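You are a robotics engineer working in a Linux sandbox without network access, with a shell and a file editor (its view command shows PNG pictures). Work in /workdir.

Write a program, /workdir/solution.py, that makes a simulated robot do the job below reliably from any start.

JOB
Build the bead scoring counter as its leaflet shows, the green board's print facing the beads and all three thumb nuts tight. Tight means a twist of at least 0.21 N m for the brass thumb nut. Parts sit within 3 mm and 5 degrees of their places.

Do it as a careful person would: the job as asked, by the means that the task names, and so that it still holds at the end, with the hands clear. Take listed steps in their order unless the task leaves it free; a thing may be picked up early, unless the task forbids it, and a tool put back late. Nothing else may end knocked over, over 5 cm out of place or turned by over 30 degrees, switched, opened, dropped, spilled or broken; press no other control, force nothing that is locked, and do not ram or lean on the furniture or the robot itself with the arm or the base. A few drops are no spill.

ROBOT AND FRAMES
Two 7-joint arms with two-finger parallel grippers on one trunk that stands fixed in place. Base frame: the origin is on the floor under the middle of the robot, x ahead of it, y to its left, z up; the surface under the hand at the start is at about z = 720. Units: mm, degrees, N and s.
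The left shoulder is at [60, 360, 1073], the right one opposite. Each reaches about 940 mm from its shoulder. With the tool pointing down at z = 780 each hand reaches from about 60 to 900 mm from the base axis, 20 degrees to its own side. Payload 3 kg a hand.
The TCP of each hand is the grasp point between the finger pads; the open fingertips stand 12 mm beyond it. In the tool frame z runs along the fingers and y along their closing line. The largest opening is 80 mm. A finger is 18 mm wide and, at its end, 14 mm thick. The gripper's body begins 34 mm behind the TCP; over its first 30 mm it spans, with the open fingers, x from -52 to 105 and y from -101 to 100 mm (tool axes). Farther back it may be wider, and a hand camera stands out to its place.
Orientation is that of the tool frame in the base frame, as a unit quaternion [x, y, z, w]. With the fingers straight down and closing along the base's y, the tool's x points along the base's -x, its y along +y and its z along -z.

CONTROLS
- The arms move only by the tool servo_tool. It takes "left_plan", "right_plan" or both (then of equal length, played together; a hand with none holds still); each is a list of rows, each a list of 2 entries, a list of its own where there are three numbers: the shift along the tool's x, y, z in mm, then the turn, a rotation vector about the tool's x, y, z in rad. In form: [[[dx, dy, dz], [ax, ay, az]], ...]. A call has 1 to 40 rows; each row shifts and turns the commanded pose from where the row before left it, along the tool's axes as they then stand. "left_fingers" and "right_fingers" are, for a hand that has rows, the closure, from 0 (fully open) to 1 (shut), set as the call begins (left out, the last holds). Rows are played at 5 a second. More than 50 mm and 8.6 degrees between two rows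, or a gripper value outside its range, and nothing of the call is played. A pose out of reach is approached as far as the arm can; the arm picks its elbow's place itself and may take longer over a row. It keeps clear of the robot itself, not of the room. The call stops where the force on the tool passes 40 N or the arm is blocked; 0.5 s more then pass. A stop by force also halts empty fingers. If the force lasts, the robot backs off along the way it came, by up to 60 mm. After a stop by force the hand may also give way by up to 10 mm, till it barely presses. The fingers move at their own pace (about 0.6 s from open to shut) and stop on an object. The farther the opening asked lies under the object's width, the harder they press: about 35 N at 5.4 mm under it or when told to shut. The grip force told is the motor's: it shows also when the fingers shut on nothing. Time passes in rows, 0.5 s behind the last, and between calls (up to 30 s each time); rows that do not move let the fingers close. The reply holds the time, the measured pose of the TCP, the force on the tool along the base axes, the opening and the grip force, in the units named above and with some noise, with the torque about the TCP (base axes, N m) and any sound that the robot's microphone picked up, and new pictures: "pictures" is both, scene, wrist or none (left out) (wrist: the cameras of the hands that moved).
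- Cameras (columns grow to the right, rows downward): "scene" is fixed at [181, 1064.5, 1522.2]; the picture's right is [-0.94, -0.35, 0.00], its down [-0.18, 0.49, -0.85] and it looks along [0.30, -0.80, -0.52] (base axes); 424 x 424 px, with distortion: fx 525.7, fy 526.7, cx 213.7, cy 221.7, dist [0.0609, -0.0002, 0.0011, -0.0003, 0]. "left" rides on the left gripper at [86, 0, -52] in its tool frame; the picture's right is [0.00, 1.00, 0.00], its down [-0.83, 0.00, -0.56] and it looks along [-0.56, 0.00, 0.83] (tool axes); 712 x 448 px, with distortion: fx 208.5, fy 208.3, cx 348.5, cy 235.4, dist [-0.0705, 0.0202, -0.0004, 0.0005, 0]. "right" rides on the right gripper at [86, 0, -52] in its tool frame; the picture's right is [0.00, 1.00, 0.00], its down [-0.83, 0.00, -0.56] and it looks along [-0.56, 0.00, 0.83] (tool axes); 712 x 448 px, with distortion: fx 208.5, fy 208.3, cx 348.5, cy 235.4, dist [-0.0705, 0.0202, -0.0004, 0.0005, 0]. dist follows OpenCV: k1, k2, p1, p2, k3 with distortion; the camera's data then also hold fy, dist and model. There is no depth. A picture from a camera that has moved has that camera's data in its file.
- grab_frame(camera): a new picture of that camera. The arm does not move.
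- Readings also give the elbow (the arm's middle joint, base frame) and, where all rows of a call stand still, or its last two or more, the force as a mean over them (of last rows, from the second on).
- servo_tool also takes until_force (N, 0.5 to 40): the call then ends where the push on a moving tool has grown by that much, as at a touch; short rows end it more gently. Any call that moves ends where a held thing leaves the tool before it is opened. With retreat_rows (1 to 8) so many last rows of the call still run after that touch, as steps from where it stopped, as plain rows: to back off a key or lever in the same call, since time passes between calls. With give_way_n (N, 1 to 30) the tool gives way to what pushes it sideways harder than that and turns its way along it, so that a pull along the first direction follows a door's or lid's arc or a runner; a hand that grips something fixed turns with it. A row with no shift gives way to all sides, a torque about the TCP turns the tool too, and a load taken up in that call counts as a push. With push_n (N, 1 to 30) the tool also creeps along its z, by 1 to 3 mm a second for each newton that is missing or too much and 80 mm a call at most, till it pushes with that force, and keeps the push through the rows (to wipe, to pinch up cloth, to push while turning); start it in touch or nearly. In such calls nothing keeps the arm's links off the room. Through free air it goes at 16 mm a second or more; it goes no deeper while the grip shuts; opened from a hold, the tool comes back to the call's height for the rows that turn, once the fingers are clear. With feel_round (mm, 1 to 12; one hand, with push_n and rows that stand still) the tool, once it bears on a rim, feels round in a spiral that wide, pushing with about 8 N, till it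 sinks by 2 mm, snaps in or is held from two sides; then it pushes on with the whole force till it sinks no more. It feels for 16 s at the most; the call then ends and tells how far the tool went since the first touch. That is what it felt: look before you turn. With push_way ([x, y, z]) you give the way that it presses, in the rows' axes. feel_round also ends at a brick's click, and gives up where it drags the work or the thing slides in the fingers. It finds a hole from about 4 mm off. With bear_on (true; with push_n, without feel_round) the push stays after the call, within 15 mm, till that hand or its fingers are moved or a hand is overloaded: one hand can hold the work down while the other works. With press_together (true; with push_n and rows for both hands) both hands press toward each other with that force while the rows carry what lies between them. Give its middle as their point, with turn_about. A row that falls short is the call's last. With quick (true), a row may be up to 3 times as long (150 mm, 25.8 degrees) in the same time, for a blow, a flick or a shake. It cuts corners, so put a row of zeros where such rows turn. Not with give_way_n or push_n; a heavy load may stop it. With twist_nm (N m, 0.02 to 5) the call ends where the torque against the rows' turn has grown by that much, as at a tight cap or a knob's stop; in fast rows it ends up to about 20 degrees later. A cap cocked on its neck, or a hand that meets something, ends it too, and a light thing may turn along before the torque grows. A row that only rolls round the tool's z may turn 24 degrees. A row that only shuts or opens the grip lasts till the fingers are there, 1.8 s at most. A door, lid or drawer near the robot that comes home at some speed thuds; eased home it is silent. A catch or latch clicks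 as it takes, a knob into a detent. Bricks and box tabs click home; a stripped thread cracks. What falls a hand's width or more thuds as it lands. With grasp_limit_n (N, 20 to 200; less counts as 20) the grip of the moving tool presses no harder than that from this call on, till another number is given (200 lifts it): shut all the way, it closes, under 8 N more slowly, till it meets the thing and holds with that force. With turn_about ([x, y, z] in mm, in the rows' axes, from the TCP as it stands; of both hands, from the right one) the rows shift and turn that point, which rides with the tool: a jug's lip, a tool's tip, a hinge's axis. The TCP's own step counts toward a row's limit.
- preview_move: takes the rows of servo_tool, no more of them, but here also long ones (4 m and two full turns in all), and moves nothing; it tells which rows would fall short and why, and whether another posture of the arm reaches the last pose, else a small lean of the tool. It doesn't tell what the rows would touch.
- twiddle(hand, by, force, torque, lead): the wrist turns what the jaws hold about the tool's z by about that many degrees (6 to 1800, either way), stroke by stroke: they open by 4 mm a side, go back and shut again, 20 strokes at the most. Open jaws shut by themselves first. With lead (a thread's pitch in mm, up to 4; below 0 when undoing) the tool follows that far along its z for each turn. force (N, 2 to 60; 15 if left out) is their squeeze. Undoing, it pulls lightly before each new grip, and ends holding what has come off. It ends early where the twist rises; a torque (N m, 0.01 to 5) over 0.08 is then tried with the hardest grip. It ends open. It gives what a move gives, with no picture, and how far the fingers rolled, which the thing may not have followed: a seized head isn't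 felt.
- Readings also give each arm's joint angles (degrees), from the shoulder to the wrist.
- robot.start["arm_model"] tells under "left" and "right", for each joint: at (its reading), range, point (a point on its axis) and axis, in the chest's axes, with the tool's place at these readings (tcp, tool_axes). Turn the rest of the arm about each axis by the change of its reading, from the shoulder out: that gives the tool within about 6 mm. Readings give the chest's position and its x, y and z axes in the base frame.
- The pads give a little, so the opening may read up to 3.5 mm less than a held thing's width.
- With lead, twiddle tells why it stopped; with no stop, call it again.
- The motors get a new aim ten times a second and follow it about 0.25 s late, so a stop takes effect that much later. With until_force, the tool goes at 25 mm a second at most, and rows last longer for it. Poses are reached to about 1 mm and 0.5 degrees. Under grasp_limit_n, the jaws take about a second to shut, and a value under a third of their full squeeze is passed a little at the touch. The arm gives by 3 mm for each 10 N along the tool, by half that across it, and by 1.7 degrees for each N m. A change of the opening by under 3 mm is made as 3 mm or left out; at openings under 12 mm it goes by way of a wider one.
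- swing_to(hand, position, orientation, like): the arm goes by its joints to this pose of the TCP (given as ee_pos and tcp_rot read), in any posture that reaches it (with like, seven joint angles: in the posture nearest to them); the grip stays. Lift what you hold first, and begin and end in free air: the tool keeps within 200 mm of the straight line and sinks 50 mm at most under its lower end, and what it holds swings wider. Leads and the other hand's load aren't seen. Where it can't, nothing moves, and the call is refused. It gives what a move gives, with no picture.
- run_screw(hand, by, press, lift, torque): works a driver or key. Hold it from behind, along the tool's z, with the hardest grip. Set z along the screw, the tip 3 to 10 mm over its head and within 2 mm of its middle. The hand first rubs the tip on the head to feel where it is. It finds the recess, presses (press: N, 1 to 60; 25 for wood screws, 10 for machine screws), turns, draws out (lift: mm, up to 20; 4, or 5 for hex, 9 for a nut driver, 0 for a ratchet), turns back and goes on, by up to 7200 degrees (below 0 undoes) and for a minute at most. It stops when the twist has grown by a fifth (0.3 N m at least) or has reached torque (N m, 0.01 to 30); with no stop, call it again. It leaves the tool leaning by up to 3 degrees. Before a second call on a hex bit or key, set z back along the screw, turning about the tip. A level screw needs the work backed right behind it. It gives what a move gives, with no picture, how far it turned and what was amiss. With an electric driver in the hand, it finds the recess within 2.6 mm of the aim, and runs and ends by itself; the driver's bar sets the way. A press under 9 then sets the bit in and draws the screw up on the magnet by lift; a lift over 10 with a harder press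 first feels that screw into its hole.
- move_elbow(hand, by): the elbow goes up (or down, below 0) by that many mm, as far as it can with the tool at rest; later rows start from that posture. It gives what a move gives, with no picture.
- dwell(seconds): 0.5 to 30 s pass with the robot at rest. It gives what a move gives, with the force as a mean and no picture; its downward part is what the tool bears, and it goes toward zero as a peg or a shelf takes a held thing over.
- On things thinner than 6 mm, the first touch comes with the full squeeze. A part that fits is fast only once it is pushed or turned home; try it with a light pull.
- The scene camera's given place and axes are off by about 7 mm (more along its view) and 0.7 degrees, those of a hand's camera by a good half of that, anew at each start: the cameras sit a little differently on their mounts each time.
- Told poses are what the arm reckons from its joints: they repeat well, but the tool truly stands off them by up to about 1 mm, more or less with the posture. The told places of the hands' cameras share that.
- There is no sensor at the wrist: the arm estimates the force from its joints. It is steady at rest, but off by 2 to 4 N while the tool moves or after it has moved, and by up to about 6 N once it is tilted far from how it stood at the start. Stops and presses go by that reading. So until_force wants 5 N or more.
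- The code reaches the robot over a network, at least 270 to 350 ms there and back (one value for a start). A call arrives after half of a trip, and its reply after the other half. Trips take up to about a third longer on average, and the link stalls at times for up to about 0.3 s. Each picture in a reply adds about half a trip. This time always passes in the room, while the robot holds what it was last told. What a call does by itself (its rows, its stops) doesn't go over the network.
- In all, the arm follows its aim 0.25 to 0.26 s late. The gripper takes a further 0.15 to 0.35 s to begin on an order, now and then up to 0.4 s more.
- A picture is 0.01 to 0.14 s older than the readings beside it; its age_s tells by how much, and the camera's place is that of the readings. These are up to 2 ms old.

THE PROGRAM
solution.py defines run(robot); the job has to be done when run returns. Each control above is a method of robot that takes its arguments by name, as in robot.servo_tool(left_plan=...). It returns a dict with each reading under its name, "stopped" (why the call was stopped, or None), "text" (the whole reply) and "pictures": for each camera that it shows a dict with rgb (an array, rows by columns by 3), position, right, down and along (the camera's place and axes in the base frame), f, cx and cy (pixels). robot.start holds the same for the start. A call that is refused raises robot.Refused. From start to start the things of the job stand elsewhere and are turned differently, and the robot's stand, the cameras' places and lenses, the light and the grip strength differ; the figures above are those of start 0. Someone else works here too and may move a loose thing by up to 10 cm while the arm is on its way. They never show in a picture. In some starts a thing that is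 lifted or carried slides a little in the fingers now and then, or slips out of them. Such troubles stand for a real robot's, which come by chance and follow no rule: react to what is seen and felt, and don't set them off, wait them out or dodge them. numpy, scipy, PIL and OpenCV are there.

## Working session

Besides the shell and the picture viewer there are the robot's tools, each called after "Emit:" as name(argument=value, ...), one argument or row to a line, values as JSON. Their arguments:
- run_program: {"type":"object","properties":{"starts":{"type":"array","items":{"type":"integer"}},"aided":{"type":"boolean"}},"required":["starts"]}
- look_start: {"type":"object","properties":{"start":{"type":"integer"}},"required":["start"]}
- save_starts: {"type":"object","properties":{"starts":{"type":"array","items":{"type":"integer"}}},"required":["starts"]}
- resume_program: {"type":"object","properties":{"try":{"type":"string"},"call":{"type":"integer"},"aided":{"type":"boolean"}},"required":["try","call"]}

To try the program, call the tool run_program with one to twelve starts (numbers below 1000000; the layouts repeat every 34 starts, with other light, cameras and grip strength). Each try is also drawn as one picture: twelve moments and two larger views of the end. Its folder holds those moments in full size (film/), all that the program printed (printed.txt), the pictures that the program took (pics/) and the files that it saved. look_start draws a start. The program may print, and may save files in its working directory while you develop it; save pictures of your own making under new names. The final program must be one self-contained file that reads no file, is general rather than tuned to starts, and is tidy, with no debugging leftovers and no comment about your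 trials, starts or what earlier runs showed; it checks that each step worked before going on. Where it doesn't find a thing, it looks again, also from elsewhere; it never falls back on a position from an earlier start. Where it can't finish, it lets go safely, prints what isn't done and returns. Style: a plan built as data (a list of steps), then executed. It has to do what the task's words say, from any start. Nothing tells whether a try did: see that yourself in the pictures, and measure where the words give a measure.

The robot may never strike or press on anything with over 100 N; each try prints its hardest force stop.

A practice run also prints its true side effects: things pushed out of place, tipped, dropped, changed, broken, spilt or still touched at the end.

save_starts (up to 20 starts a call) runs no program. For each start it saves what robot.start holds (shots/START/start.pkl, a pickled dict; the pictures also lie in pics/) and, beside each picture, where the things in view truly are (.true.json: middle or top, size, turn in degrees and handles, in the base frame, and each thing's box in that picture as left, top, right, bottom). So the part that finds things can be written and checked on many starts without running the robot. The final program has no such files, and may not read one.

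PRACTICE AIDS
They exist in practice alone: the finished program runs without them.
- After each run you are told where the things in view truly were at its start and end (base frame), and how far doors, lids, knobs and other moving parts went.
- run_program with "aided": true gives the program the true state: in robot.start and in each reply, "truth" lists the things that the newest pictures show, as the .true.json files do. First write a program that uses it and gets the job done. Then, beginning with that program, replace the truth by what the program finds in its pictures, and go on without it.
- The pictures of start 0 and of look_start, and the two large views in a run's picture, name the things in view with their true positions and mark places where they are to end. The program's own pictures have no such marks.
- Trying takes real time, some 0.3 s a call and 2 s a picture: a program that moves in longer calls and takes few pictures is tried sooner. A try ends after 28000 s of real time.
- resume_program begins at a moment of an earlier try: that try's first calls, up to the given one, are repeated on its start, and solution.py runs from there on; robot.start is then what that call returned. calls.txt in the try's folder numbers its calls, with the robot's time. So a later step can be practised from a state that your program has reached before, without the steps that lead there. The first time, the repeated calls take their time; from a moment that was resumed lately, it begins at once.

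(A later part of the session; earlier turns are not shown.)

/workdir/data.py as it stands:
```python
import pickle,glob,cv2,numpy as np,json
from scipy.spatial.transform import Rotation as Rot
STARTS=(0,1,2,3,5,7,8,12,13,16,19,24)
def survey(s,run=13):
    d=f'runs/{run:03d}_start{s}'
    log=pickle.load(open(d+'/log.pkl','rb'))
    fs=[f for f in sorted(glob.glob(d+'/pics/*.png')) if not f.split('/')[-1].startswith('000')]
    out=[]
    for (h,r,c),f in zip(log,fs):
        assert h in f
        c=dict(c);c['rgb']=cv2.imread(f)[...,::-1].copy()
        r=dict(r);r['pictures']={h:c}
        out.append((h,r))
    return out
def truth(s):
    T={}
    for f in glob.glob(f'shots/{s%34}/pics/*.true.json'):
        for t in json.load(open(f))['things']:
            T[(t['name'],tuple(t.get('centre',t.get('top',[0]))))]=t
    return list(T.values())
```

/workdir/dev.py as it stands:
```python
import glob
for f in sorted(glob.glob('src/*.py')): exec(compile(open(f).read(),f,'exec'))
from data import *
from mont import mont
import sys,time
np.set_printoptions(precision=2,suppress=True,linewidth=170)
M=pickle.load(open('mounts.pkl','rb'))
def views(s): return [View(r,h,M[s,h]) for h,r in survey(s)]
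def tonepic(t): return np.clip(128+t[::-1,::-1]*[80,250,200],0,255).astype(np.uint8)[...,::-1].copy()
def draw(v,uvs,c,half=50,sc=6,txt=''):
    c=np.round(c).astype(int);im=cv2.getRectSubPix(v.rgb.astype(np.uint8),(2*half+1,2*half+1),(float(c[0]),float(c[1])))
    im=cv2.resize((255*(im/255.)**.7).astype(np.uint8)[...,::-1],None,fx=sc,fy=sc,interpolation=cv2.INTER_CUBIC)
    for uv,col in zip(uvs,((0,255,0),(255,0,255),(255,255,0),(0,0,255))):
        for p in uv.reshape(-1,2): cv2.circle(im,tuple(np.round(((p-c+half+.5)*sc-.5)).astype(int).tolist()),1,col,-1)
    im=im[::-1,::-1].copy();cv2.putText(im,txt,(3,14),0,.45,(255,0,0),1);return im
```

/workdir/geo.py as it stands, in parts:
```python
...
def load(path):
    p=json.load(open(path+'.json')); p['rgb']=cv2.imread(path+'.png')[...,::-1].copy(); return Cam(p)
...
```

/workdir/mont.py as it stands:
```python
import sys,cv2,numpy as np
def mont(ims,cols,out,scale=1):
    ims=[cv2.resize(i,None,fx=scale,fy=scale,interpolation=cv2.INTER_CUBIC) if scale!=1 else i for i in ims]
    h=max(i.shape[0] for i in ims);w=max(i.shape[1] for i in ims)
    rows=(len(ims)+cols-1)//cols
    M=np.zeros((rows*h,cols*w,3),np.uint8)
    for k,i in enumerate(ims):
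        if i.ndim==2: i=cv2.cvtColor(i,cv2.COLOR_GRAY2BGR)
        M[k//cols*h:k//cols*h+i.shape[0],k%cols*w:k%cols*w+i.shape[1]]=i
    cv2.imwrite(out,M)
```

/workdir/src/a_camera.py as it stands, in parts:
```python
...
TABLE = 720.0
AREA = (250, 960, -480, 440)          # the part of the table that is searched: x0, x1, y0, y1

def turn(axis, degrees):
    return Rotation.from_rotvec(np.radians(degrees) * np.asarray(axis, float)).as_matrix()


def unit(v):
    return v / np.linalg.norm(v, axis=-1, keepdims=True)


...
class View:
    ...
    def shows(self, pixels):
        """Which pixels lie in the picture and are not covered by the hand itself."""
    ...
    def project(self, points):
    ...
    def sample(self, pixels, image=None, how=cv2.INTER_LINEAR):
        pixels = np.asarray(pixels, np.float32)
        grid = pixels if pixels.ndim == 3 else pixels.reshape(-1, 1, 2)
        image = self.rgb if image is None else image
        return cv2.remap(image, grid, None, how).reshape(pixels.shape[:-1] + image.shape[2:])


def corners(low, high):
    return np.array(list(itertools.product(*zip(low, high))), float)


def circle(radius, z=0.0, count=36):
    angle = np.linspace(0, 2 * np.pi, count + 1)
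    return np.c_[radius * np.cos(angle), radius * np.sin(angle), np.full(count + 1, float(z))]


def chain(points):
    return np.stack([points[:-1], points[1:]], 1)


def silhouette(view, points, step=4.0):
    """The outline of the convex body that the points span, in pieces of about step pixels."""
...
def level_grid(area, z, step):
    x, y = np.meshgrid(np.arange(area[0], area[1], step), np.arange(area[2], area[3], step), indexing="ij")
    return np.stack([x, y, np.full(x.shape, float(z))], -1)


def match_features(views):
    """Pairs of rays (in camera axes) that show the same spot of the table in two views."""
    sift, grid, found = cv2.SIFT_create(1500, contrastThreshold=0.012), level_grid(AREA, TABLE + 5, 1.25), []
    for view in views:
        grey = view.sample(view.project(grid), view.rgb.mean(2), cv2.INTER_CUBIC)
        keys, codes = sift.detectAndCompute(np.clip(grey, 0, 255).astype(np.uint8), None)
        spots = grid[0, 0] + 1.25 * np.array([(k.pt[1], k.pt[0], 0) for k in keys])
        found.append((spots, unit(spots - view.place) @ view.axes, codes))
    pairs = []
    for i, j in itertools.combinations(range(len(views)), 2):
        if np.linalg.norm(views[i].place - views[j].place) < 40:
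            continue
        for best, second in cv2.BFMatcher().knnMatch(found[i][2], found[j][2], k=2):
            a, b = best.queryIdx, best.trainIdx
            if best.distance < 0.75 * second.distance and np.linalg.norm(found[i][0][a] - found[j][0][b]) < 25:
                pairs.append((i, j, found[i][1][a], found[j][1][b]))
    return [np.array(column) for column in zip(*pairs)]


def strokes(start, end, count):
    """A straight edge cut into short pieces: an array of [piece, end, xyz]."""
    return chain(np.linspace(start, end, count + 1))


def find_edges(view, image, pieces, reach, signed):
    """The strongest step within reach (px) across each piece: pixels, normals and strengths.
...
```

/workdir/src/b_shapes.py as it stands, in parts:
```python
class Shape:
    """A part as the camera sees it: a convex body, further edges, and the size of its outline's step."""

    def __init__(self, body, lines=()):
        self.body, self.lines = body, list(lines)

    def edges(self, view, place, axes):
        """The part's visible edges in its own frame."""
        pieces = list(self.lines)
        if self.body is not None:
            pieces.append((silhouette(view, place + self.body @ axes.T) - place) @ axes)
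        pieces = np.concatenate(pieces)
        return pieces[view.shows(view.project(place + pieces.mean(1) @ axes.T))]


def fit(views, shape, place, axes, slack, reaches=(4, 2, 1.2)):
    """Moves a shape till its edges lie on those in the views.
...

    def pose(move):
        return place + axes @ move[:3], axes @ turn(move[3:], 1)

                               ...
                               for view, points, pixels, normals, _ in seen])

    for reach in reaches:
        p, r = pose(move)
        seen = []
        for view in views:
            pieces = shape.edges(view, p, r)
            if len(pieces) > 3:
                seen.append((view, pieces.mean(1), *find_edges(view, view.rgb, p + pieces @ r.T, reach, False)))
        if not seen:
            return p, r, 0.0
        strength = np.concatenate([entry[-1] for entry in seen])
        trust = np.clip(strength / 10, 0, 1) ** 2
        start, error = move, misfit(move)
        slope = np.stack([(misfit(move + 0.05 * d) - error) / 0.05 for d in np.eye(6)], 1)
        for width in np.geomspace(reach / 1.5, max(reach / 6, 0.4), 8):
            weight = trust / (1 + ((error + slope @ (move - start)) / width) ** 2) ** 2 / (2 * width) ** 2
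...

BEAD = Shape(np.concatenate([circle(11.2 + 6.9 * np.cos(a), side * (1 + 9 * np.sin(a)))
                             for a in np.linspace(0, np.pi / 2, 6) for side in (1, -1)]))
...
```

View /workdir/v/a.png

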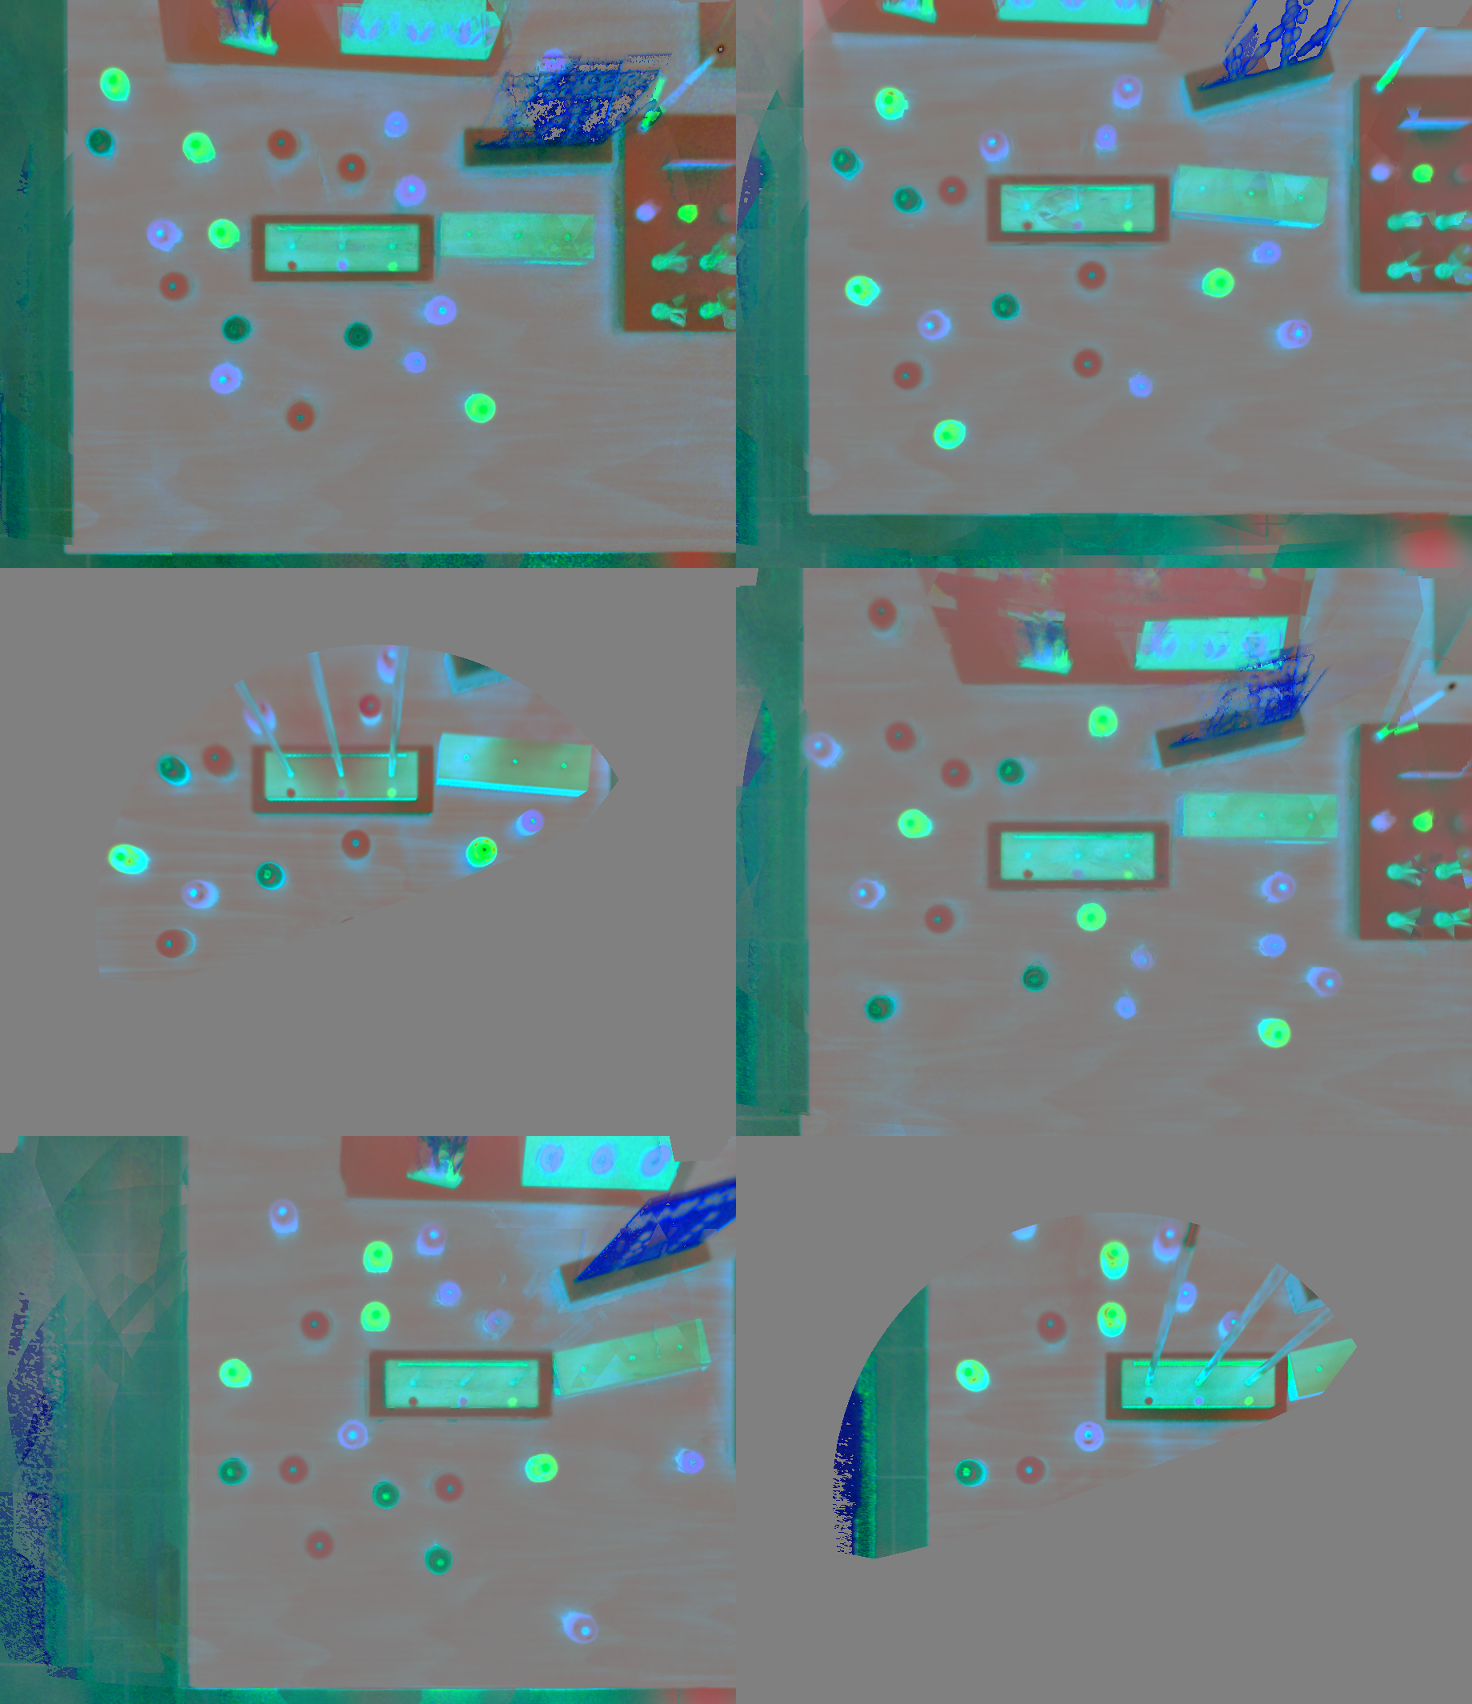

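```bash
cd /workdir; sed -i 's/^AREA = (250, 960, -480, 440) /AREA = (240, 1010, -520, 460)/' src/a_camera.py
python3 - <<'E'
s=open('src/b_shapes.py').read()
s=s[:s.index('BEAD = Shape')]
s=s.replace('''    """A part as the camera sees it: a convex body, further edges, and the size of its outline's step."""

    def __init__(self, body, lines=()):
        self.body, self.lines = body, list(lines)
''','''    """A part as a camera sees it: a convex body, further edges, and the image that shows them best."""

    def __init__(self, body, lines=(), image=lambda view: view.rgb):
        self.body, self.lines, self.image = body, list(lines), image
''')
s=s.replace("*find_edges(view, view.rgb, p + pieces @ r.T, reach, False)))","*find_edges(view, image, p + pieces @ r.T, reach, False)))")
s=s.replace('''        for view in views:
            pieces = shape.edges''','''        for view, image in zip(views, images):
            pieces = shape.edges''')
s=s.replace('''    def pose(move):
''','''    images = [shape.image(view) for view in views]

    def pose(move):
''').replace("0.0\n\n    images","0.0\n    images")
s+='''def frame(yaw):
    return turn([0, 0, 1], yaw)


def yaw_of(axes):
    return np.degrees(np.arctan2(axes[1, 0], axes[0, 0]))


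def rectangle(half_x, half_y, z=0.0, x=0.0, step=8):
    ring = np.array([(1, 1), (-1, 1), (-1, -1), (1, -1), (1, 1)]) * [half_x, half_y] + [x, 0]
    return np.concatenate([strokes([*a, z], [*b, z], max(1, int(np.linalg.norm(b - a) / step)))
                           for a, b in zip(ring, ring[1:])])


def greenness(view):
    return 100 * np.clip((-view.tone[..., 1] - 0.25) / 0.2, 0, 1) * np.clip(-view.tone[..., 0] / 0.4, 0, 1)


# Sizes in mm. The base, the bar and the board have their x across and their y along their length;
# the origin of each is the middle of its top. A nut's origin is the middle of its top, a bead's its centre.
PITCH, BASE_TOP, SHOULDER, TIP, GROOVE = 62.0, TABLE + 20, TABLE + 165, TABLE + 195, 23.3
BEAD_HEIGHT, NUT_HEIGHT, BAR_HEIGHT, BOARD_HEIGHT, BOARD_HALF = 20.0, 16.0, 14.0, 159.0, 80.0
HOLES = np.array([[0, PITCH, 0], [0, 0, 0], [0, -PITCH, 0]])
BEAD = Shape(np.concatenate([circle(11.2 + 6.9 * np.cos(a), side * (1 + 9 * np.sin(a)))
                             for a in np.linspace(0, np.pi / 2, 6) for side in (1, -1)]))
NUT = Shape(np.r_[circle(14.8), circle(14.8, -8.8)], [chain(circle(3.1, 0, 10))])
BAR = Shape(corners([-29, -95, -BAR_HEIGHT], [29, 95, 0]), [chain(circle(3.3, 0, 10)) + hole for hole in HOLES])
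BASE = Shape(None, [rectangle(41, 110, -10)] + [chain(circle(4.5, 0, 8)) + hole - [24, 0, 0] for hole in HOLES])
BOARD = Shape(corners([-2, -BOARD_HALF, -BOARD_HEIGHT + 12], [2, BOARD_HALF, 0]), image=greenness)
SLIDE = np.array([5, 5, 0, 0, 0, 0])
SLIDE_AND_TURN = np.array([5, 5, 0, 0, 0, 3])
'''
open('src/b_shapes.py','w').write(s)
E
cat > src/c_find.py <<'E'


def mosaic(views, area, z, step=1.0, screens=()):
    """The level z from above in table tones: the median of what the views show past the screens."""
    grid, layers = level_grid(area, z, step), []
    for view in views:
        pixels = view.project(grid)
        hidden = np.zeros(view.rgb.shape[:2], np.uint8)
        for body in screens:
            cv2.fillPoly(hidden, [np.round(view.project(silhouette(view, body)[:, 0])).astype(np.int32)], 1)
        layer = view.sample(pixels, view.tone)
        layer[~view.shows(pixels) | (view.sample(pixels, hidden) > 0) | (unit(grid - view.place)[..., 2] > -0.5)] = np.inf
        layers.append(layer)
    layers = np.sort(layers, 0)
    count = np.isfinite(layers).sum(0, keepdims=True)
    middle = sum(np.take_along_axis(layers, np.maximum(k, 0), 0)[0] for k in ((count - 1) // 2, count // 2)) / 2
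    return np.where(count[0] > 0, middle, 0).astype(np.float32), grid


def box(u, v, half_x, half_y):
    return (np.abs(u) <= half_x) & (np.abs(v) <= half_y)


def best_match(grid, size, yaws, *terms):
    """Where a pattern fits best. Each term is a weight, an image and the zone (of u, v) to average it over."""
    step = grid[1, 0, 0] - grid[0, 0, 0]
    x, y = np.mgrid[-int(size / step):int(size / step) + 1, -int(size / step):int(size / step) + 1] * step
    best = (-np.inf, None, None)
    for yaw in yaws:
        u, v = np.einsum("ij,ikl->jkl", frame(yaw)[:2, :2], [x, y])
        score = 0
        for weight, image, zone in terms:
            kernel = zone(u, v).astype(np.float32)
            score = score + weight * cv2.filter2D(image.astype(np.float32), -1, kernel / kernel.sum(),
                                                  borderType=cv2.BORDER_CONSTANT)
        if score.max() > best[0]:
            best = (score.max(), grid[np.unravel_index(score.argmax(), score.shape)], frame(yaw))
    return best


def brown_in(tones):
    return (tones[..., 1] > 0.1) & (tones[..., 0] < -0.2)


def grey_in(tones):
    return (tones[..., 1] < -0.08) & (tones[..., 2] < -0.12)


def steepest(views, place, count):
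    """The views that look down on a place most nearly from above."""
    showing = [view for view in views if view.shows(view.project(place[None]))[0]]
    return sorted(showing, key=lambda view: unit(place - view.place)[2])[:count]


def find_base(views):
    tones, grid = mosaic(views, AREA, BASE_TOP - 5, 2.0)
    score, place, axes = best_match(grid, 125, range(-44, 45, 4),
                                    (0.5, brown_in(tones), lambda u, v: box(u, v, 27, 92)),
                                    (0.5, grey_in(tones), lambda u, v: box(u, v, 41, 110) & ~box(u, v, 30, 96)))
    if score < 0.7:
        return None
    return fit(views, BASE, np.r_[place[:2], BASE_TOP], axes, SLIDE_AND_TURN)[:2]


def find_bar(views, area=AREA, screens=()):
    tones, grid = mosaic(views, area, TABLE + BAR_HEIGHT, 2.0, screens)
    brown = brown_in(tones)
    score, place, axes = best_match(grid, 125, range(-90, 90, 4),
                                    (1, brown, lambda u, v: box(u, v, 28, 94)),
                                    (-1, brown | grey_in(tones), lambda u, v: box(u, v, 41, 107) & ~box(u, v, 31, 97)))
    if score < 0.45:
        return None
    place, axes, share = fit(steepest(views, place, 6), BAR, place, axes, SLIDE_AND_TURN, (6, 4, 2, 1.2))
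    return (place, axes) if share > 0.4 else None


def find_board(views, area=AREA):
    """The upright board: where all views see green over its height."""
    green = count = 0
    for view in views:
        image = ndimage.grey_closing(greenness(view), 7) / 100
        for z in (TABLE + 40, TABLE + 90, TABLE + 140):
            grid = level_grid(area, z, 3.0)
            pixels = view.project(grid)
            green, count = green + view.sample(pixels, image) * view.shows(pixels), count + view.shows(pixels)
    green = green / (count + 1)
    score, place, axes = best_match(grid, 110, range(-90, 90, 3),
                                    (1, green, lambda u, v: box(u, v, 3, 78)),
                                    (-0.2, green, lambda u, v: box(u, v, 15, 105) & ~box(u, v, 3, 81)))
    if score < 0.35:
        return None
    place, axes, share = fit(views, BOARD, np.r_[place[:2], TABLE + BOARD_HEIGHT + 4], axes,
                             [8, 8, 2, 0, 2, 5], (10, 6, 3, 1.5))
    return (place, axes) if share > 0.3 else None


def find_leaflet(views, base, screens):
    """The middle of the leaflet's lower edge, behind the base."""
    area = (base[0][0] + 80, base[0][0] + 340, base[0][1] - 330, base[0][1] + 330)
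    tones, grid = mosaic(views, area, TABLE + 2, 2.0, screens)
    paper = grey_in(tones) & (tones[..., 0] > -0.8)
    score, place, axes = best_match(grid, 240, yaw_of(base[1]) + np.arange(-16, 17, 2),
                                    (1, paper, lambda u, v: box(u - 8, v, 8, 210)),
                                    (-1, paper, lambda u, v: box(u, v, 16, 230) & ~box(u - 8, v, 8, 212)))
    return (place, axes) if score > 0.4 else None


def ring_mean(image, inner, outer):
    r = np.hypot(*np.mgrid[-outer:outer + 1, -outer:outer + 1])
    kernel = ((r >= inner) & (r <= outer)).astype(np.float32)
    return cv2.filter2D(image.astype(np.float32), -1, kernel / kernel.sum())


def peaks(score, least, apart):
    return list(zip(*np.nonzero((score > least) & (score == ndimage.maximum_filter(score, 2 * apart + 1)))))


def strangeness(tones):
    """0 on bare table, 1 on anything else."""
    return np.clip(np.abs(tones / [0.8, 0.13, 0.35]).max(-1) * 1.5 - 0.5, 0, 1)


def colour_name(tone):
    light, red, yellow = tone
    if red > 0.45:
        return "red"
    if light < -0.7 and yellow < 0.15:
        return "black"
    return "white" if red < -0.07 and yellow < -0.05 else "yellow"


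def tone_at(views, points):
    """The median tone that the views show at these points."""
    seen = [view.sample(pixels, view.tone)[view.shows(pixels)]
            for view in views for pixels in [view.project(points)]]
    return np.median(np.concatenate(seen), 0) if sum(map(len, seen)) else np.zeros(3)


def find_rounds(views, area=AREA, screens=()):
    """The beads and nuts that lie on the table, as (kind, place, share of the outline seen)."""
    tones, grid = mosaic(views, area, TABLE + 17, 1.0, screens)
    strange = strangeness(tones)
    around = ring_mean(strange, 24, 30)
    blobs = ring_mean(strange, 5, 16) - around
    holes = np.where(around < 0.65, ring_mean(tones[..., 0], 6, 10) - ring_mean(tones[..., 0], 0, 3), 0)
    found = []
    for spot in peaks(holes, 0.3, 10) + peaks(blobs, 0.3, 14):
        near = steepest(views, grid[spot], 3)
        if any(np.linalg.norm(place[:2] - grid[spot][:2]) < 22 and share > 0.65 for _, place, share in found):
            continue
        for shape, z in ((BEAD, BEAD_HEIGHT / 2), (NUT, NUT_HEIGHT)):
            place, _, share = fit(near, shape, np.r_[grid[spot][:2], TABLE + z], np.eye(3), SLIDE)
            top = np.r_[place[:2], TABLE + 17]
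            face, hole = tone_at(near, top + circle(11)), tone_at(near, top + circle(1.5))
            kind = colour_name(face) if shape is BEAD else "nut"
            if share > 0.4 and (kind == "black" or hole[0] < face[0] - 0.2) and (kind != "nut" or face[1] < 0.3):
                found.append((kind, place, share))
    found.sort(key=lambda entry: -entry[2])
    return [entry for k, entry in enumerate(found)
            if all(np.linalg.norm(entry[1][:2] - other[1][:2]) > 22 for other in found[:k])]
E
cat > t8.py <<'E'
from dev import *
import collections
R={}
for s in STARTS:
    V=views(s);t=time.time()
    base=find_base(V);board=find_board(V);scr=[board[0]+corners([-3,-82,-160],[3,82,2])@board[1].T]
    bar=find_bar(V,AREA,scr);leaf=find_leaflet(V,base,scr);t1=time.time()-t
    F=find_rounds(V,AREA,scr);t2=time.time()-t
    T=truth(s);tb=[t for t in T if 'board' in t['name']][0]
    f=lambda o:'None' if o is None else '%s %.1f'%(o[0],yaw_of(o[1]))
    print(s,'base',f(base),'bar',f(bar),'leaf',f(leaf),'board',f(board),'err',(board[0]+board[1]@[0,0,-79.5]-tb['centre']),tb['yaw']+90,'%.1f %.1f'%(t1,t2))
    E=[];rest=[]
    for k,p,sh in F:
        m=[t for t in T if np.linalg.norm(np.array(t['centre'])-p)<12 and t['name'].startswith(k)]
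        if m: E.append([*(p-m[0]['centre'])[:2],sh])
        else: rest.append((k,p[:2].round().tolist(),round(sh,2)))
    E=np.array(E);print('   ',len(E),E.mean(0),E.std(0),E[:,2].min().round(2),rest)
    R[s]=(base,bar,board,leaf,F)
pickle.dump(R,open('found.pkl','wb'))
E
python3 t8.py
```

```text
Traceback (most recent call last):
  File "/workdir/t8.py", line 6, in <module>
    base=find_base(V);board=find_board(V);scr=[board[0]+corners([-3,-82,-160],[3,82,2])@board[1].T]
                                               ~~~~~^^^
TypeError: 'NoneType' object is not subscriptable
```

```bash
cd /workdir; cat > t9.py <<'E'
from dev import *
V=views(0);ims=[]
for k in (0,1,2,3,8,10):
    g=greenness(V[k]);ims.append(cv2.resize(np.dstack([g*2.5]*3).astype(np.uint8)[::-1,::-1],None,fx=.8,fy=.8))
mont(ims,3,'v/a.png')
for s in STARTS:
    V=views(s);tb=[t for t in truth(s) if 'board' in t['name']][0]
    P=np.array(tb['centre'])+np.array([(0,y,z) for y in range(-70,71,10) for z in range(-55,70,10)])@frame(tb['yaw']+90).T
    print(s,np.array([np.median(v.sample(v.project(P),v.tone),0)[1] for v in V]),np.median([np.median(v.sample(v.project(P),v.rgb),0) for v in V],0))
E
python3 t9.py
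```

```text
0 [-0.68 -0.49 -0.42 -0.51  0.   -0.68 -0.15 -0.56 -0.25  0.   -0.35 -0.32 -0.65 -0.15] [10.91 20.13  6.79]
1 [-0.4  -0.36 -0.24  0.    0.    0.   -0.52 -0.32  0.    0.   -0.09 -0.24 -0.36 -0.43] [13.99 21.52  7.61]
2 [-0.73 -0.44 -0.45 -0.41  0.   -0.71 -0.08 -0.62  0.    0.   -0.41 -0.23 -0.7  -0.58] [13.55 26.24  9.97]
3 [-0.71 -0.47 -0.32 -0.27  0.   -0.59 -0.19 -0.49  0.    0.   -0.19 -0.18 -0.52 -0.51] [22.29 32.59 13.17]
5 [-0.57 -0.19 -0.19  0.    0.    0.   -0.55 -0.2   0.    0.   -0.17 -0.09 -0.42 -0.49] [25.42 36.9  18.13]
7 [-0.54 -0.59 -0.48 -0.59  0.   -0.54 -0.53 -0.07 -0.21  0.   -0.28 -0.19 -0.53 -0.01] [22.06 33.65 14.18]
8 [-0.67 -0.4  -0.29 -0.45 -0.27 -0.65 -0.13 -0.45 -0.15  0.   -0.17 -0.25 -0.5  -0.4 ] [21.51 24.99 10.06]
12 [-0.73 -0.62 -0.64 -0.66 -0.26 -0.75 -0.71 -0.33 -0.33  0.   -0.35 -0.22 -0.67 -0.28] [12.82 22.7   7.55]
13 [-0.57 -0.41 -0.26 -0.41 -0.15 -0.55 -0.14 -0.33 -0.07  0.   -0.15 -0.17 -0.42 -0.03] [30.73 35.9  16.4 ]
16 [-0.65 -0.59 -0.68 -0.66  0.   -0.65 -0.14 -0.29 -0.54  0.   -0.56 -0.51 -0.6  -0.1 ] [14.52 24.38  8.64]
19 [-0.55 -0.34 -0.17  0.    0.   -0.17 -0.17 -0.23  0.    0.   -0.08 -0.17 -0.25 -0.33] [27.45 38.17 19.61]
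24 [-0.67 -0.64 -0.57 -0.69  0.   -0.67 -0.1  -0.55 -0.27  0.   -0.32 -0.18 -0.58 -0.08] [18.69 29.2  12.3 ]
```

View /workdir/v/a.png

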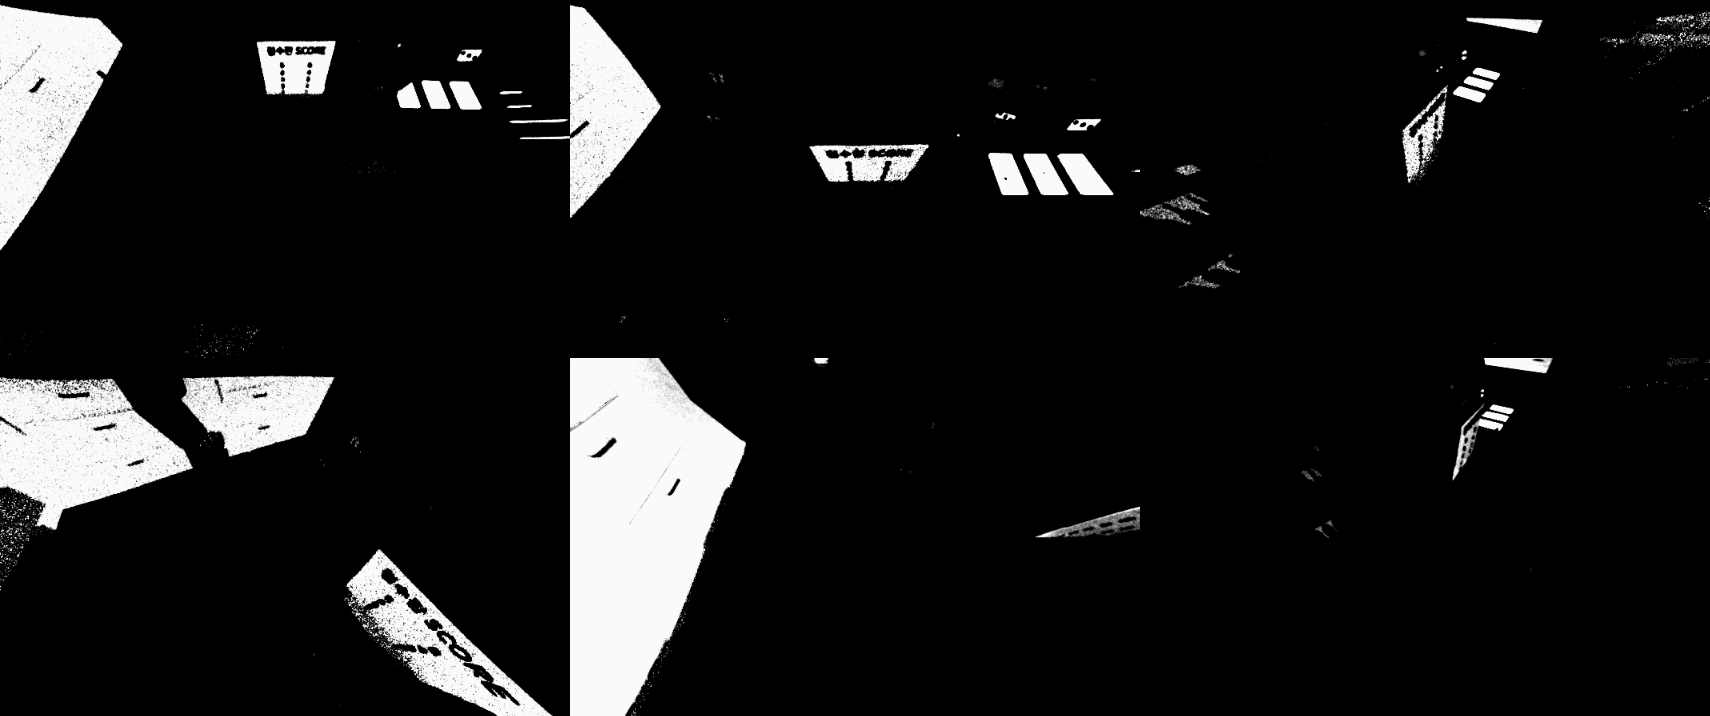

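```bash
cd /workdir; python3 - <<'E'
s=open('src/b_shapes.py').read()
a=s.index('def greenness');b=s.index('# Sizes in mm')
s=s[:a]+'''def greenness(view):
    """0 to 100: how much each pixel looks like the dark green board."""
    light, red, yellow = cv2.GaussianBlur(view.tone, None, 0.7).transpose(2, 0, 1)
    return (100 * np.clip((-red - 0.05) / 0.2, 0, 1) * np.clip((-light - 0.45) / 0.9, 0, 1)
            * np.clip((yellow + 0.7) / 0.3, 0, 1))


'''+s[b:]
open('src/b_shapes.py','w').write(s)
s=open('src/c_find.py').read()
a=s.index('    green = count = 0');b=s.index('    if score < 0.35')
s=s[:a]+'''    images, levels = [ndimage.grey_closing(greenness(view), 7) / 100 for view in views], []
    for z in (TABLE + 35, TABLE + 85, TABLE + 140):
        grid, green, count = level_grid(area, z, 3.0), 0, 0
        for view, image in zip(views, images):
            pixels = view.project(grid)
            green, count = green + view.sample(pixels, image) * view.shows(pixels), count + view.shows(pixels)
        levels.append(green / (count + 0.5))
    green = np.min(levels, 0)
    score, place, axes = best_match(grid, 110, range(-90, 90, 3),
                                    (1, green, lambda u, v: box(u, v, 3, 78)),
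                                    (-0.7, green, lambda u, v: box(u, v, 45, 100) & ~box(u, v, 6, 83)))
    print(score,place)
'''+s[b:].replace('score < 0.35','score < 0.25')
open('src/c_find.py','w').write(s)
E
python3 t8.py
```

```text
0.6177455 [ 774. -232.  860.]
0 base [650.64  11.51 740.  ] -0.1 bar [ 666.78 -210.91  734.  ] -1.4 leaf [884.64  19.51 722.  ] -2.1 board [ 771.95 -233.39  880.11] 2.4 err [ 1.36 -2.21 -2.35] 1.0 2.8 8.5
    14 [ 0.11 -0.16  0.81] [0.79 0.4  0.14] 0.51 [('nut', [807.0, -57.0], 0.72), ('nut', [506.0, -82.0], 0.65)]
0.59329027 [ 768. -364.  860.]
1 base [ 601.02 -137.81  740.  ] -0.1 bar [ 614.83 -358.16  734.  ] 1.6 leaf [ 837.02 -143.81  722.  ] -0.1 board [ 765.66 -368.33  882.3 ] 12.2 err [ 1.4  -0.31 -0.05] 11.0 2.8 7.3
    15 [ 0.24 -0.37  0.81] [0.44 0.84 0.08] 0.67 [('nut', [392.0, -147.0], 0.82), ('nut', [396.0, -276.0], 0.67), ('nut', [524.0, -256.0], 0.67)]
0.6224912 [ 759. -280.  860.]
2 base [601.41 -38.64 740.  ] -0.0 bar [ 672.05 -273.78  734.  ] 6.0 leaf [847.41 -58.64 722.  ] 2.0 board [ 756.83 -280.44  881.03] -2.7 err [ 1.34 -0.53 -1.39] -4.0 2.7 7.0
    14 [ 0.36 -0.54  0.79] [0.34 0.6  0.08] 0.58 [('nut', [559.0, -218.0], 0.53), ('nut', [523.0, -155.0], 0.52)]
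0.511242 [ 771. -310.  860.]
3 base [601.74 -87.74 740.  ] 0.1 bar [ 631.98 -300.68  734.  ] -8.7 leaf [849.74 -97.74 722.  ] 0.1 board [ 770.05 -313.84  881.98] 11.1 err [ 1.56 -1.13 -0.44] 10.0 2.1 6.3
    15 [0.46 0.26 0.89] [0.48 0.38 0.1 ] 0.66 [('nut', [464.0, -115.0], 0.76), ('nut', [525.0, -37.0], 0.63), ('nut', [515.0, -285.0], 0.57)]
0.47797084 [ 705. -325.  860.]
5 base [600.61 -88.14 740.  ] -0.1 bar [ 618.05 -302.03  734.  ] 10.8 leaf [836.61 -98.14 722.  ] 1.9 board [ 702.86 -328.02  881.2 ] -0.2 err [ 0.35 -1.03 -1.17] -1.0 2.7 7.1
    15 [-0.26  0.09  0.8 ] [0.54 0.54 0.17] 0.57 [('nut', [508.0, -77.0], 0.8), ('nut', [517.0, -255.0], 0.7), ('nut', [711.0, -144.0], 0.65)]
0.49097002 [ 864. -214.  860.]
7 base [699.05  12.31 740.  ] 0.1 bar [ 719.38 -206.02  734.  ] -5.0 leaf [927.05 122.31 722.  ] -1.9 board [ 860.74 -216.73  880.75] 17.1 err [ 1.3  -0.29 -1.61] 15.0 2.8 8.6
    15 [-0.26  0.16  0.85] [0.41 0.56 0.12] 0.64 [('nut', [790.0, -23.0], 0.77), ('nut', [645.0, -228.0], 0.74), ('nut', [475.0, -68.0], 0.72), ('nut', [727.0, -81.0], 0.4)]
0.5500392 [ 738. -217.  860.]
8 base [600.09  11.78 740.  ] -0.5 bar [418.79 -92.97 734.  ] -17.5 leaf [838.09  17.78 722.  ] -0.5 board [ 735.05 -219.39  880.79] 10.1 err [ 1.31 -1.67 -1.6 ] 9.0 2.7 7.5
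    15 [0.15 0.15 0.85] [0.41 0.63 0.1 ] 0.66 [('nut', [628.0, -257.0], 0.87), ('nut', [539.0, -199.0], 0.59), ('nut', [685.0, -33.0], 0.54)]
0.60242796 [ 783. -139.  860.]
12 base [600.6   11.58 740.  ] -0.5 bar [ 702.99 -197.51  734.  ] -3.0 leaf [848.6   23.58 722.  ] -0.5 board [ 780.75 -140.69  880.97] 4.5 err [ 1.31 -0.39 -1.4 ] 3.0 2.8 7.2
    15 [ 0.19 -0.6   0.84] [0.33 0.43 0.1 ] 0.69 [('nut', [523.0, -102.0], 0.75), ('nut', [596.0, -138.0], 0.71), ('nut', [449.0, -258.0], 0.63)]
0.47048813 [456. 455. 860.]Traceback (most recent call last):
  File "/workdir/t8.py", line 6, in <module>
    base=find_base(V);board=find_board(V);scr=[board[0]+corners([-3,-82,-160],[3,82,2])@board[1].T]
                                               ~~~~~^^^
TypeError: 'NoneType' object is not subscriptable
```

```bash
cd /workdir; python3 - <<'E'
s=open('src/c_find.py').read()
s=s.replace('''    green = np.min(levels, 0)
''','''    wood = strangeness(mosaic(views, area, TABLE, 3.0)[0]) < 0.5
    green = np.min(levels, 0) * (ndimage.uniform_filter(wood * 1.0, 61) > 0.2)
''').replace("    print(score,place)\n","")
s=s.replace("return np.where(count[0] > 0, middle, 0).astype(np.float32), grid","return np.where(count[0] > 0, middle, UNSEEN).astype(np.float32), grid")
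s=s.replace('''

def mosaic(''','''

UNSEEN = np.array([0.6, 0.0, 0.0])     # the tone given to what no view shows: like neither the table nor a part


def mosaic(''',1)
s=s.replace("np.abs(tones / [0.8, 0.13, 0.35]).max(-1) * 1.5 - 0.5","np.abs(tones / [0.8, 0.13, 0.35]).max(-1) * 1.5 - 0.5")
open('src/c_find.py','w').write(s)
E
python3 t8.py | tail -9
cat > t9.py <<'E'
from dev import *
R=pickle.load(open('found.pkl','rb'));ims=[]
for s in STARTS:
    V=views(s);base,bar,board,leaf,F=R[s]
    scr=[board[0]+corners([-3,-82,-160],[3,82,2])@board[1].T]
    T=truth(s)
    miss=[t for t in T if 'bead' in t['name'] and not any(np.linalg.norm(np.array(t['centre'])-p)<12 and t['name'].startswith(k) for k,p,_ in F)]
    L=[(BEAD,np.array(t['centre']),'miss') for t in miss]
    if s==0: L.append((NUT,np.array([884,-253,736.]),'nut'))
    if s==2: L.append((NUT,np.array([475,-326,736.]),'nut'))
    if s==7: L.append((NUT,np.array([727,-81,736.]),'false'))
    for shp,c,tx in L:
        near=steepest(V,c,3);p,_,sh=fit(near,shp,c,np.eye(3),SLIDE)
        print(s,tx,c,p,sh,tone_at(near,np.r_[p[:2],737]+circle(11)),tone_at(near,np.r_[p[:2],737]+circle(1.5)))
        for v in near: ims.append(draw(v,[v.project(p+shp.edges(v,p,np.eye(3))[:,0])],v.project(p),25,5,f'{s} {tx}'))
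mont(ims,6,'v/a.png')
E
python3 t9.py
```

```text
0 base [650.64  11.51 740.  ] -0.1 bar [ 666.78 -210.91  734.  ] -1.4 leaf [884.64  19.51 722.  ] -2.1 board [ 771.97 -233.36  880.13] 2.4 err [ 1.38 -2.25 -2.34] 1.0 3.1 8.5
    14 [ 0.11 -0.16  0.81] [0.79 0.4  0.14] 0.51 [('nut', [807.0, -57.0], 0.72), ('nut', [506.0, -82.0], 0.65)]
1 base [ 601.02 -137.81  740.  ] -0.1 bar [ 614.83 -358.16  734.  ] 1.6 leaf [ 837.02 -143.81  722.  ] -0.1 board [ 765.66 -368.33  882.3 ] 12.2 err [ 1.4  -0.31 -0.05] 11.0 2.9 7.3
    15 [ 0.24 -0.37  0.81] [0.44 0.84 0.08] 0.67 [('nut', [392.0, -147.0], 0.82), ('nut', [396.0, -276.0], 0.67), ('nut', [524.0, -256.0], 0.67)]Traceback (most recent call last):
  File "/workdir/t8.py", line 6, in <module>
    base=find_base(V);board=find_board(V);scr=[board[0]+corners([-3,-82,-160],[3,82,2])@board[1].T]
                                               ~~~~~^^^
TypeError: 'NoneType' object is not subscriptable
Traceback (most recent call last):
  File "/workdir/t9.py", line 2, in <module>
    R=pickle.load(open('found.pkl','rb'));ims=[]
                  ~~~~^^^^^^^^^^^^^^^^^^
FileNotFoundError: [Errno 2] No such file or directory: 'found.pkl'
```

View /workdir/v/a.png

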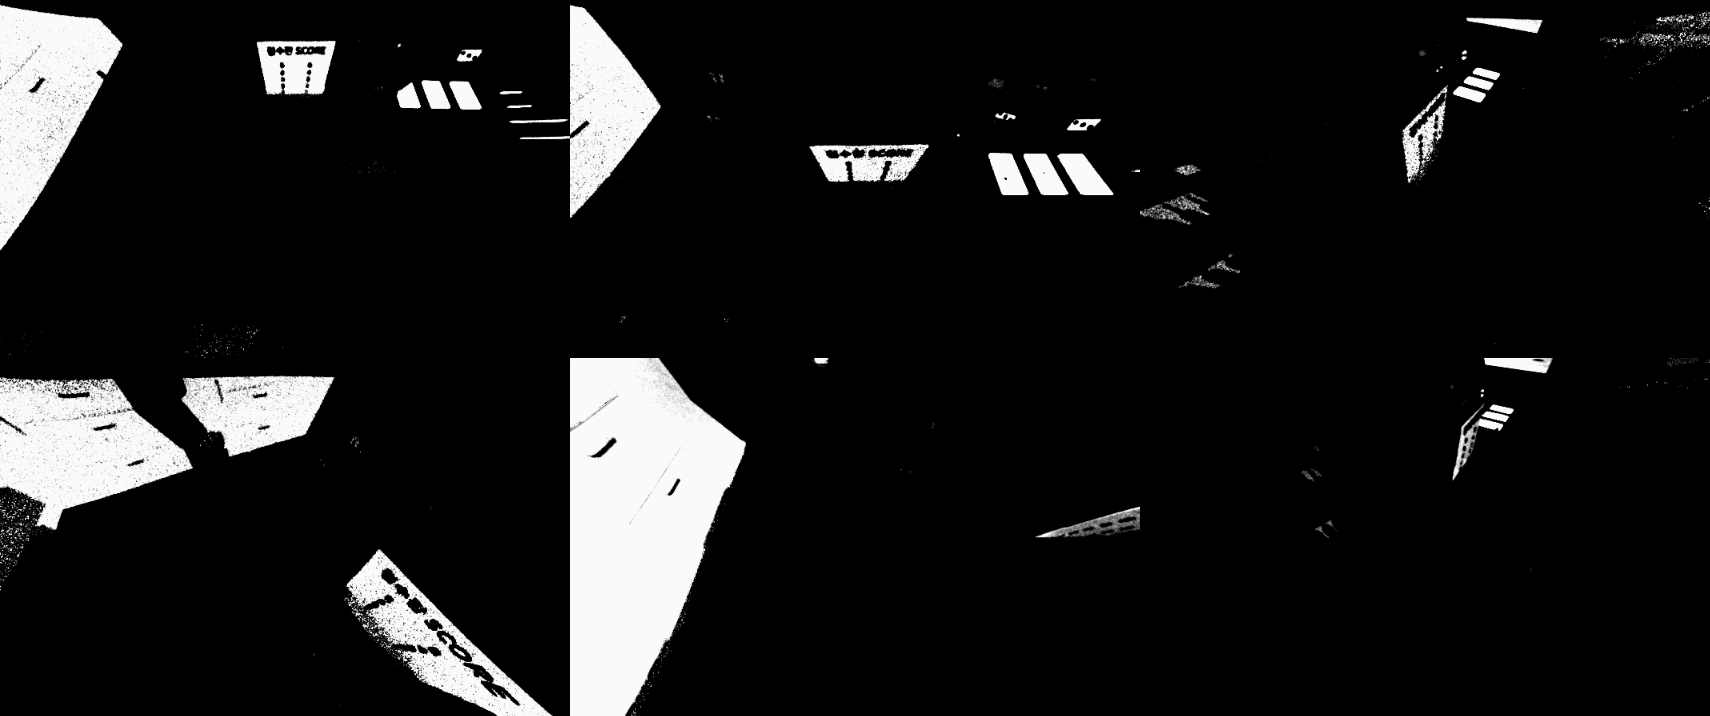

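```bash
cd /workdir; python3 - <<'E'
s=open('src/c_find.py').read()
s=s.replace('''    wood = strangeness(mosaic(views, area, TABLE, 3.0)[0]) < 0.5
    green = np.min(levels, 0) * (ndimage.uniform_filter(wood * 1.0, 61) > 0.2)
''','''    green = np.min(levels, 0) * table_top(mosaic(views, area, TABLE, 3.0)[0])
''')
s=s.replace('''def steepest(''','''def strangeness(tones):
    """0 on bare table, 1 on anything else."""
    return np.clip(np.abs(tones / [0.8, 0.13, 0.35]).max(-1) * 1.5 - 0.5, 0, 1)


def table_top(tones):
    """The part of a mosaic that the bare wood encloses."""
    wood = ndimage.binary_opening(strangeness(tones) < 0.3, iterations=3)
    top = np.zeros(wood.shape, np.uint8)
    if wood.any():
        cv2.fillPoly(top, [cv2.convexHull(np.argwhere(wood)[:, ::-1].astype(np.int32))], 1)
    return top > 0


def steepest(''',1)
a=s.rindex('def strangeness');b=s.index('def colour_name')
s=s[:a]+s[b:]
open('src/c_find.py','w').write(s)
E
python3 t8.py | tail -9; python3 t9.py
```

```text
    15 [ 0.19 -0.6   0.84] [0.33 0.43 0.1 ] 0.69 [('nut', [523.0, -102.0], 0.75), ('nut', [596.0, -138.0], 0.71), ('nut', [449.0, -258.0], 0.63)]
13 base [600.94  12.22 740.  ] -0.0 bar [ 651.16 -219.69  734.  ] -0.8 leaf [822.94 -47.78 722.  ] -0.0 board [ 748.39 -181.44  878.97] 14.2 err [ 2.85 -1.27 -3.4 ] 13.0 2.9 7.2
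    13 [-0.13  0.27  0.78] [0.29 0.77 0.11] 0.54 [('nut', [487.0, -235.0], 0.69), ('nut', [408.0, -49.0], 0.65), ('nut', [468.0, -71.0], 0.65), ('nut', [738.0, 339.0], 0.52)]
16 base [699.11 -38.2  740.  ] 0.0 bar [ 713.96 -275.88  734.  ] -4.8 leaf [ 941.11 -132.2   722.  ] 2.0 board [ 843.39 -250.21  879.71] -11.6 err [ 0.98  0.04 -2.7 ] -13.0 2.8 8.1
    14 [-0.25 -0.44  0.82] [0.44 0.61 0.13] 0.55 [('nut', [459.0, -256.0], 0.85), ('nut', [480.0, -86.0], 0.79), ('nut', [621.0, -278.0], 0.7)]
19 base [ 650.12 -138.18  740.  ] -0.7 bar [ 683.48 -352.9   734.  ] 12.8 leaf [ 890.12 -204.18  722.  ] -2.7 board [ 794.65 -358.14  882.33] 17.8 err [ 2.6  -1.87 -0.06] 17.0 2.9 7.4
    14 [ 0.17 -0.05  0.85] [0.46 0.48 0.13] 0.47 [('nut', [729.0, -184.0], 0.83), ('nut', [553.0, -427.0], 0.74), ('nut', [766.0, -124.0], 0.72)]
24 base [650.58 -38.59 740.  ] -0.5 bar [ 652.81 -267.29  734.  ] -4.8 leaf [894.58 -40.59 722.  ] -0.5 board [ 823.86 -282.58  880.98] 6.4 err [ 1.6  -1.17 -1.43] 5.0 2.8 7.6
    15 [ 0.42 -0.37  0.87] [0.48 0.62 0.11] 0.67 [('nut', [484.0, 29.0], 0.72), ('nut', [568.0, -46.0], 0.61), ('nut', [432.0, -31.0], 0.61)]
0 miss [668. 162. 730.] [667.25 162.25 730.  ] 1.0 [-0.87  1.65  0.06] [-0.81  0.16  0.12]
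0 nut [ 884. -253.  736.] [ 884.75 -253.25  736.  ] 0.610488772392273 [-0.27 -0.09  0.18] [-1.05 -0.04  0.  ]
2 miss [512.  17. 730.] [511.68  16.67 730.  ] 1.0 [-0.82  1.51  0.12] [-0.93  0.21  0.09]
2 nut [ 475. -326.  736.] [ 472.72 -329.67  736.  ] 0.4674583673477173 [-0.52  0.11  1.66] [-1.2   0.23  0.69]
7 false [727. -81. 736.] [726.85 -80.9  736.  ] 0.38168543577194214 [-0.12 -0.14 -0.17] [-0.66  0.05 -0.03]
13 miss [736. 335. 730.] [735.23 336.39 730.  ] 0.5137495994567871 [0.08 0.04 0.22] [-0.61  0.25  0.87]
13 miss [640. 220. 730.] [640.13 219.36 730.  ] 0.8695651888847351 [-0.52  1.03  0.06] [-0.66  0.18  0.  ]
16 miss [683. 186. 730.] [682.57 185.78 730.  ] 0.8769230842590332 [-0.69  1.3   0.05] [-0.85  0.15  0.09]
19 miss [663. 148. 730.] [663.53 147.8  730.  ] 1.0 [-0.77  1.45  0.26] [-0.93  0.2   0.14]
```

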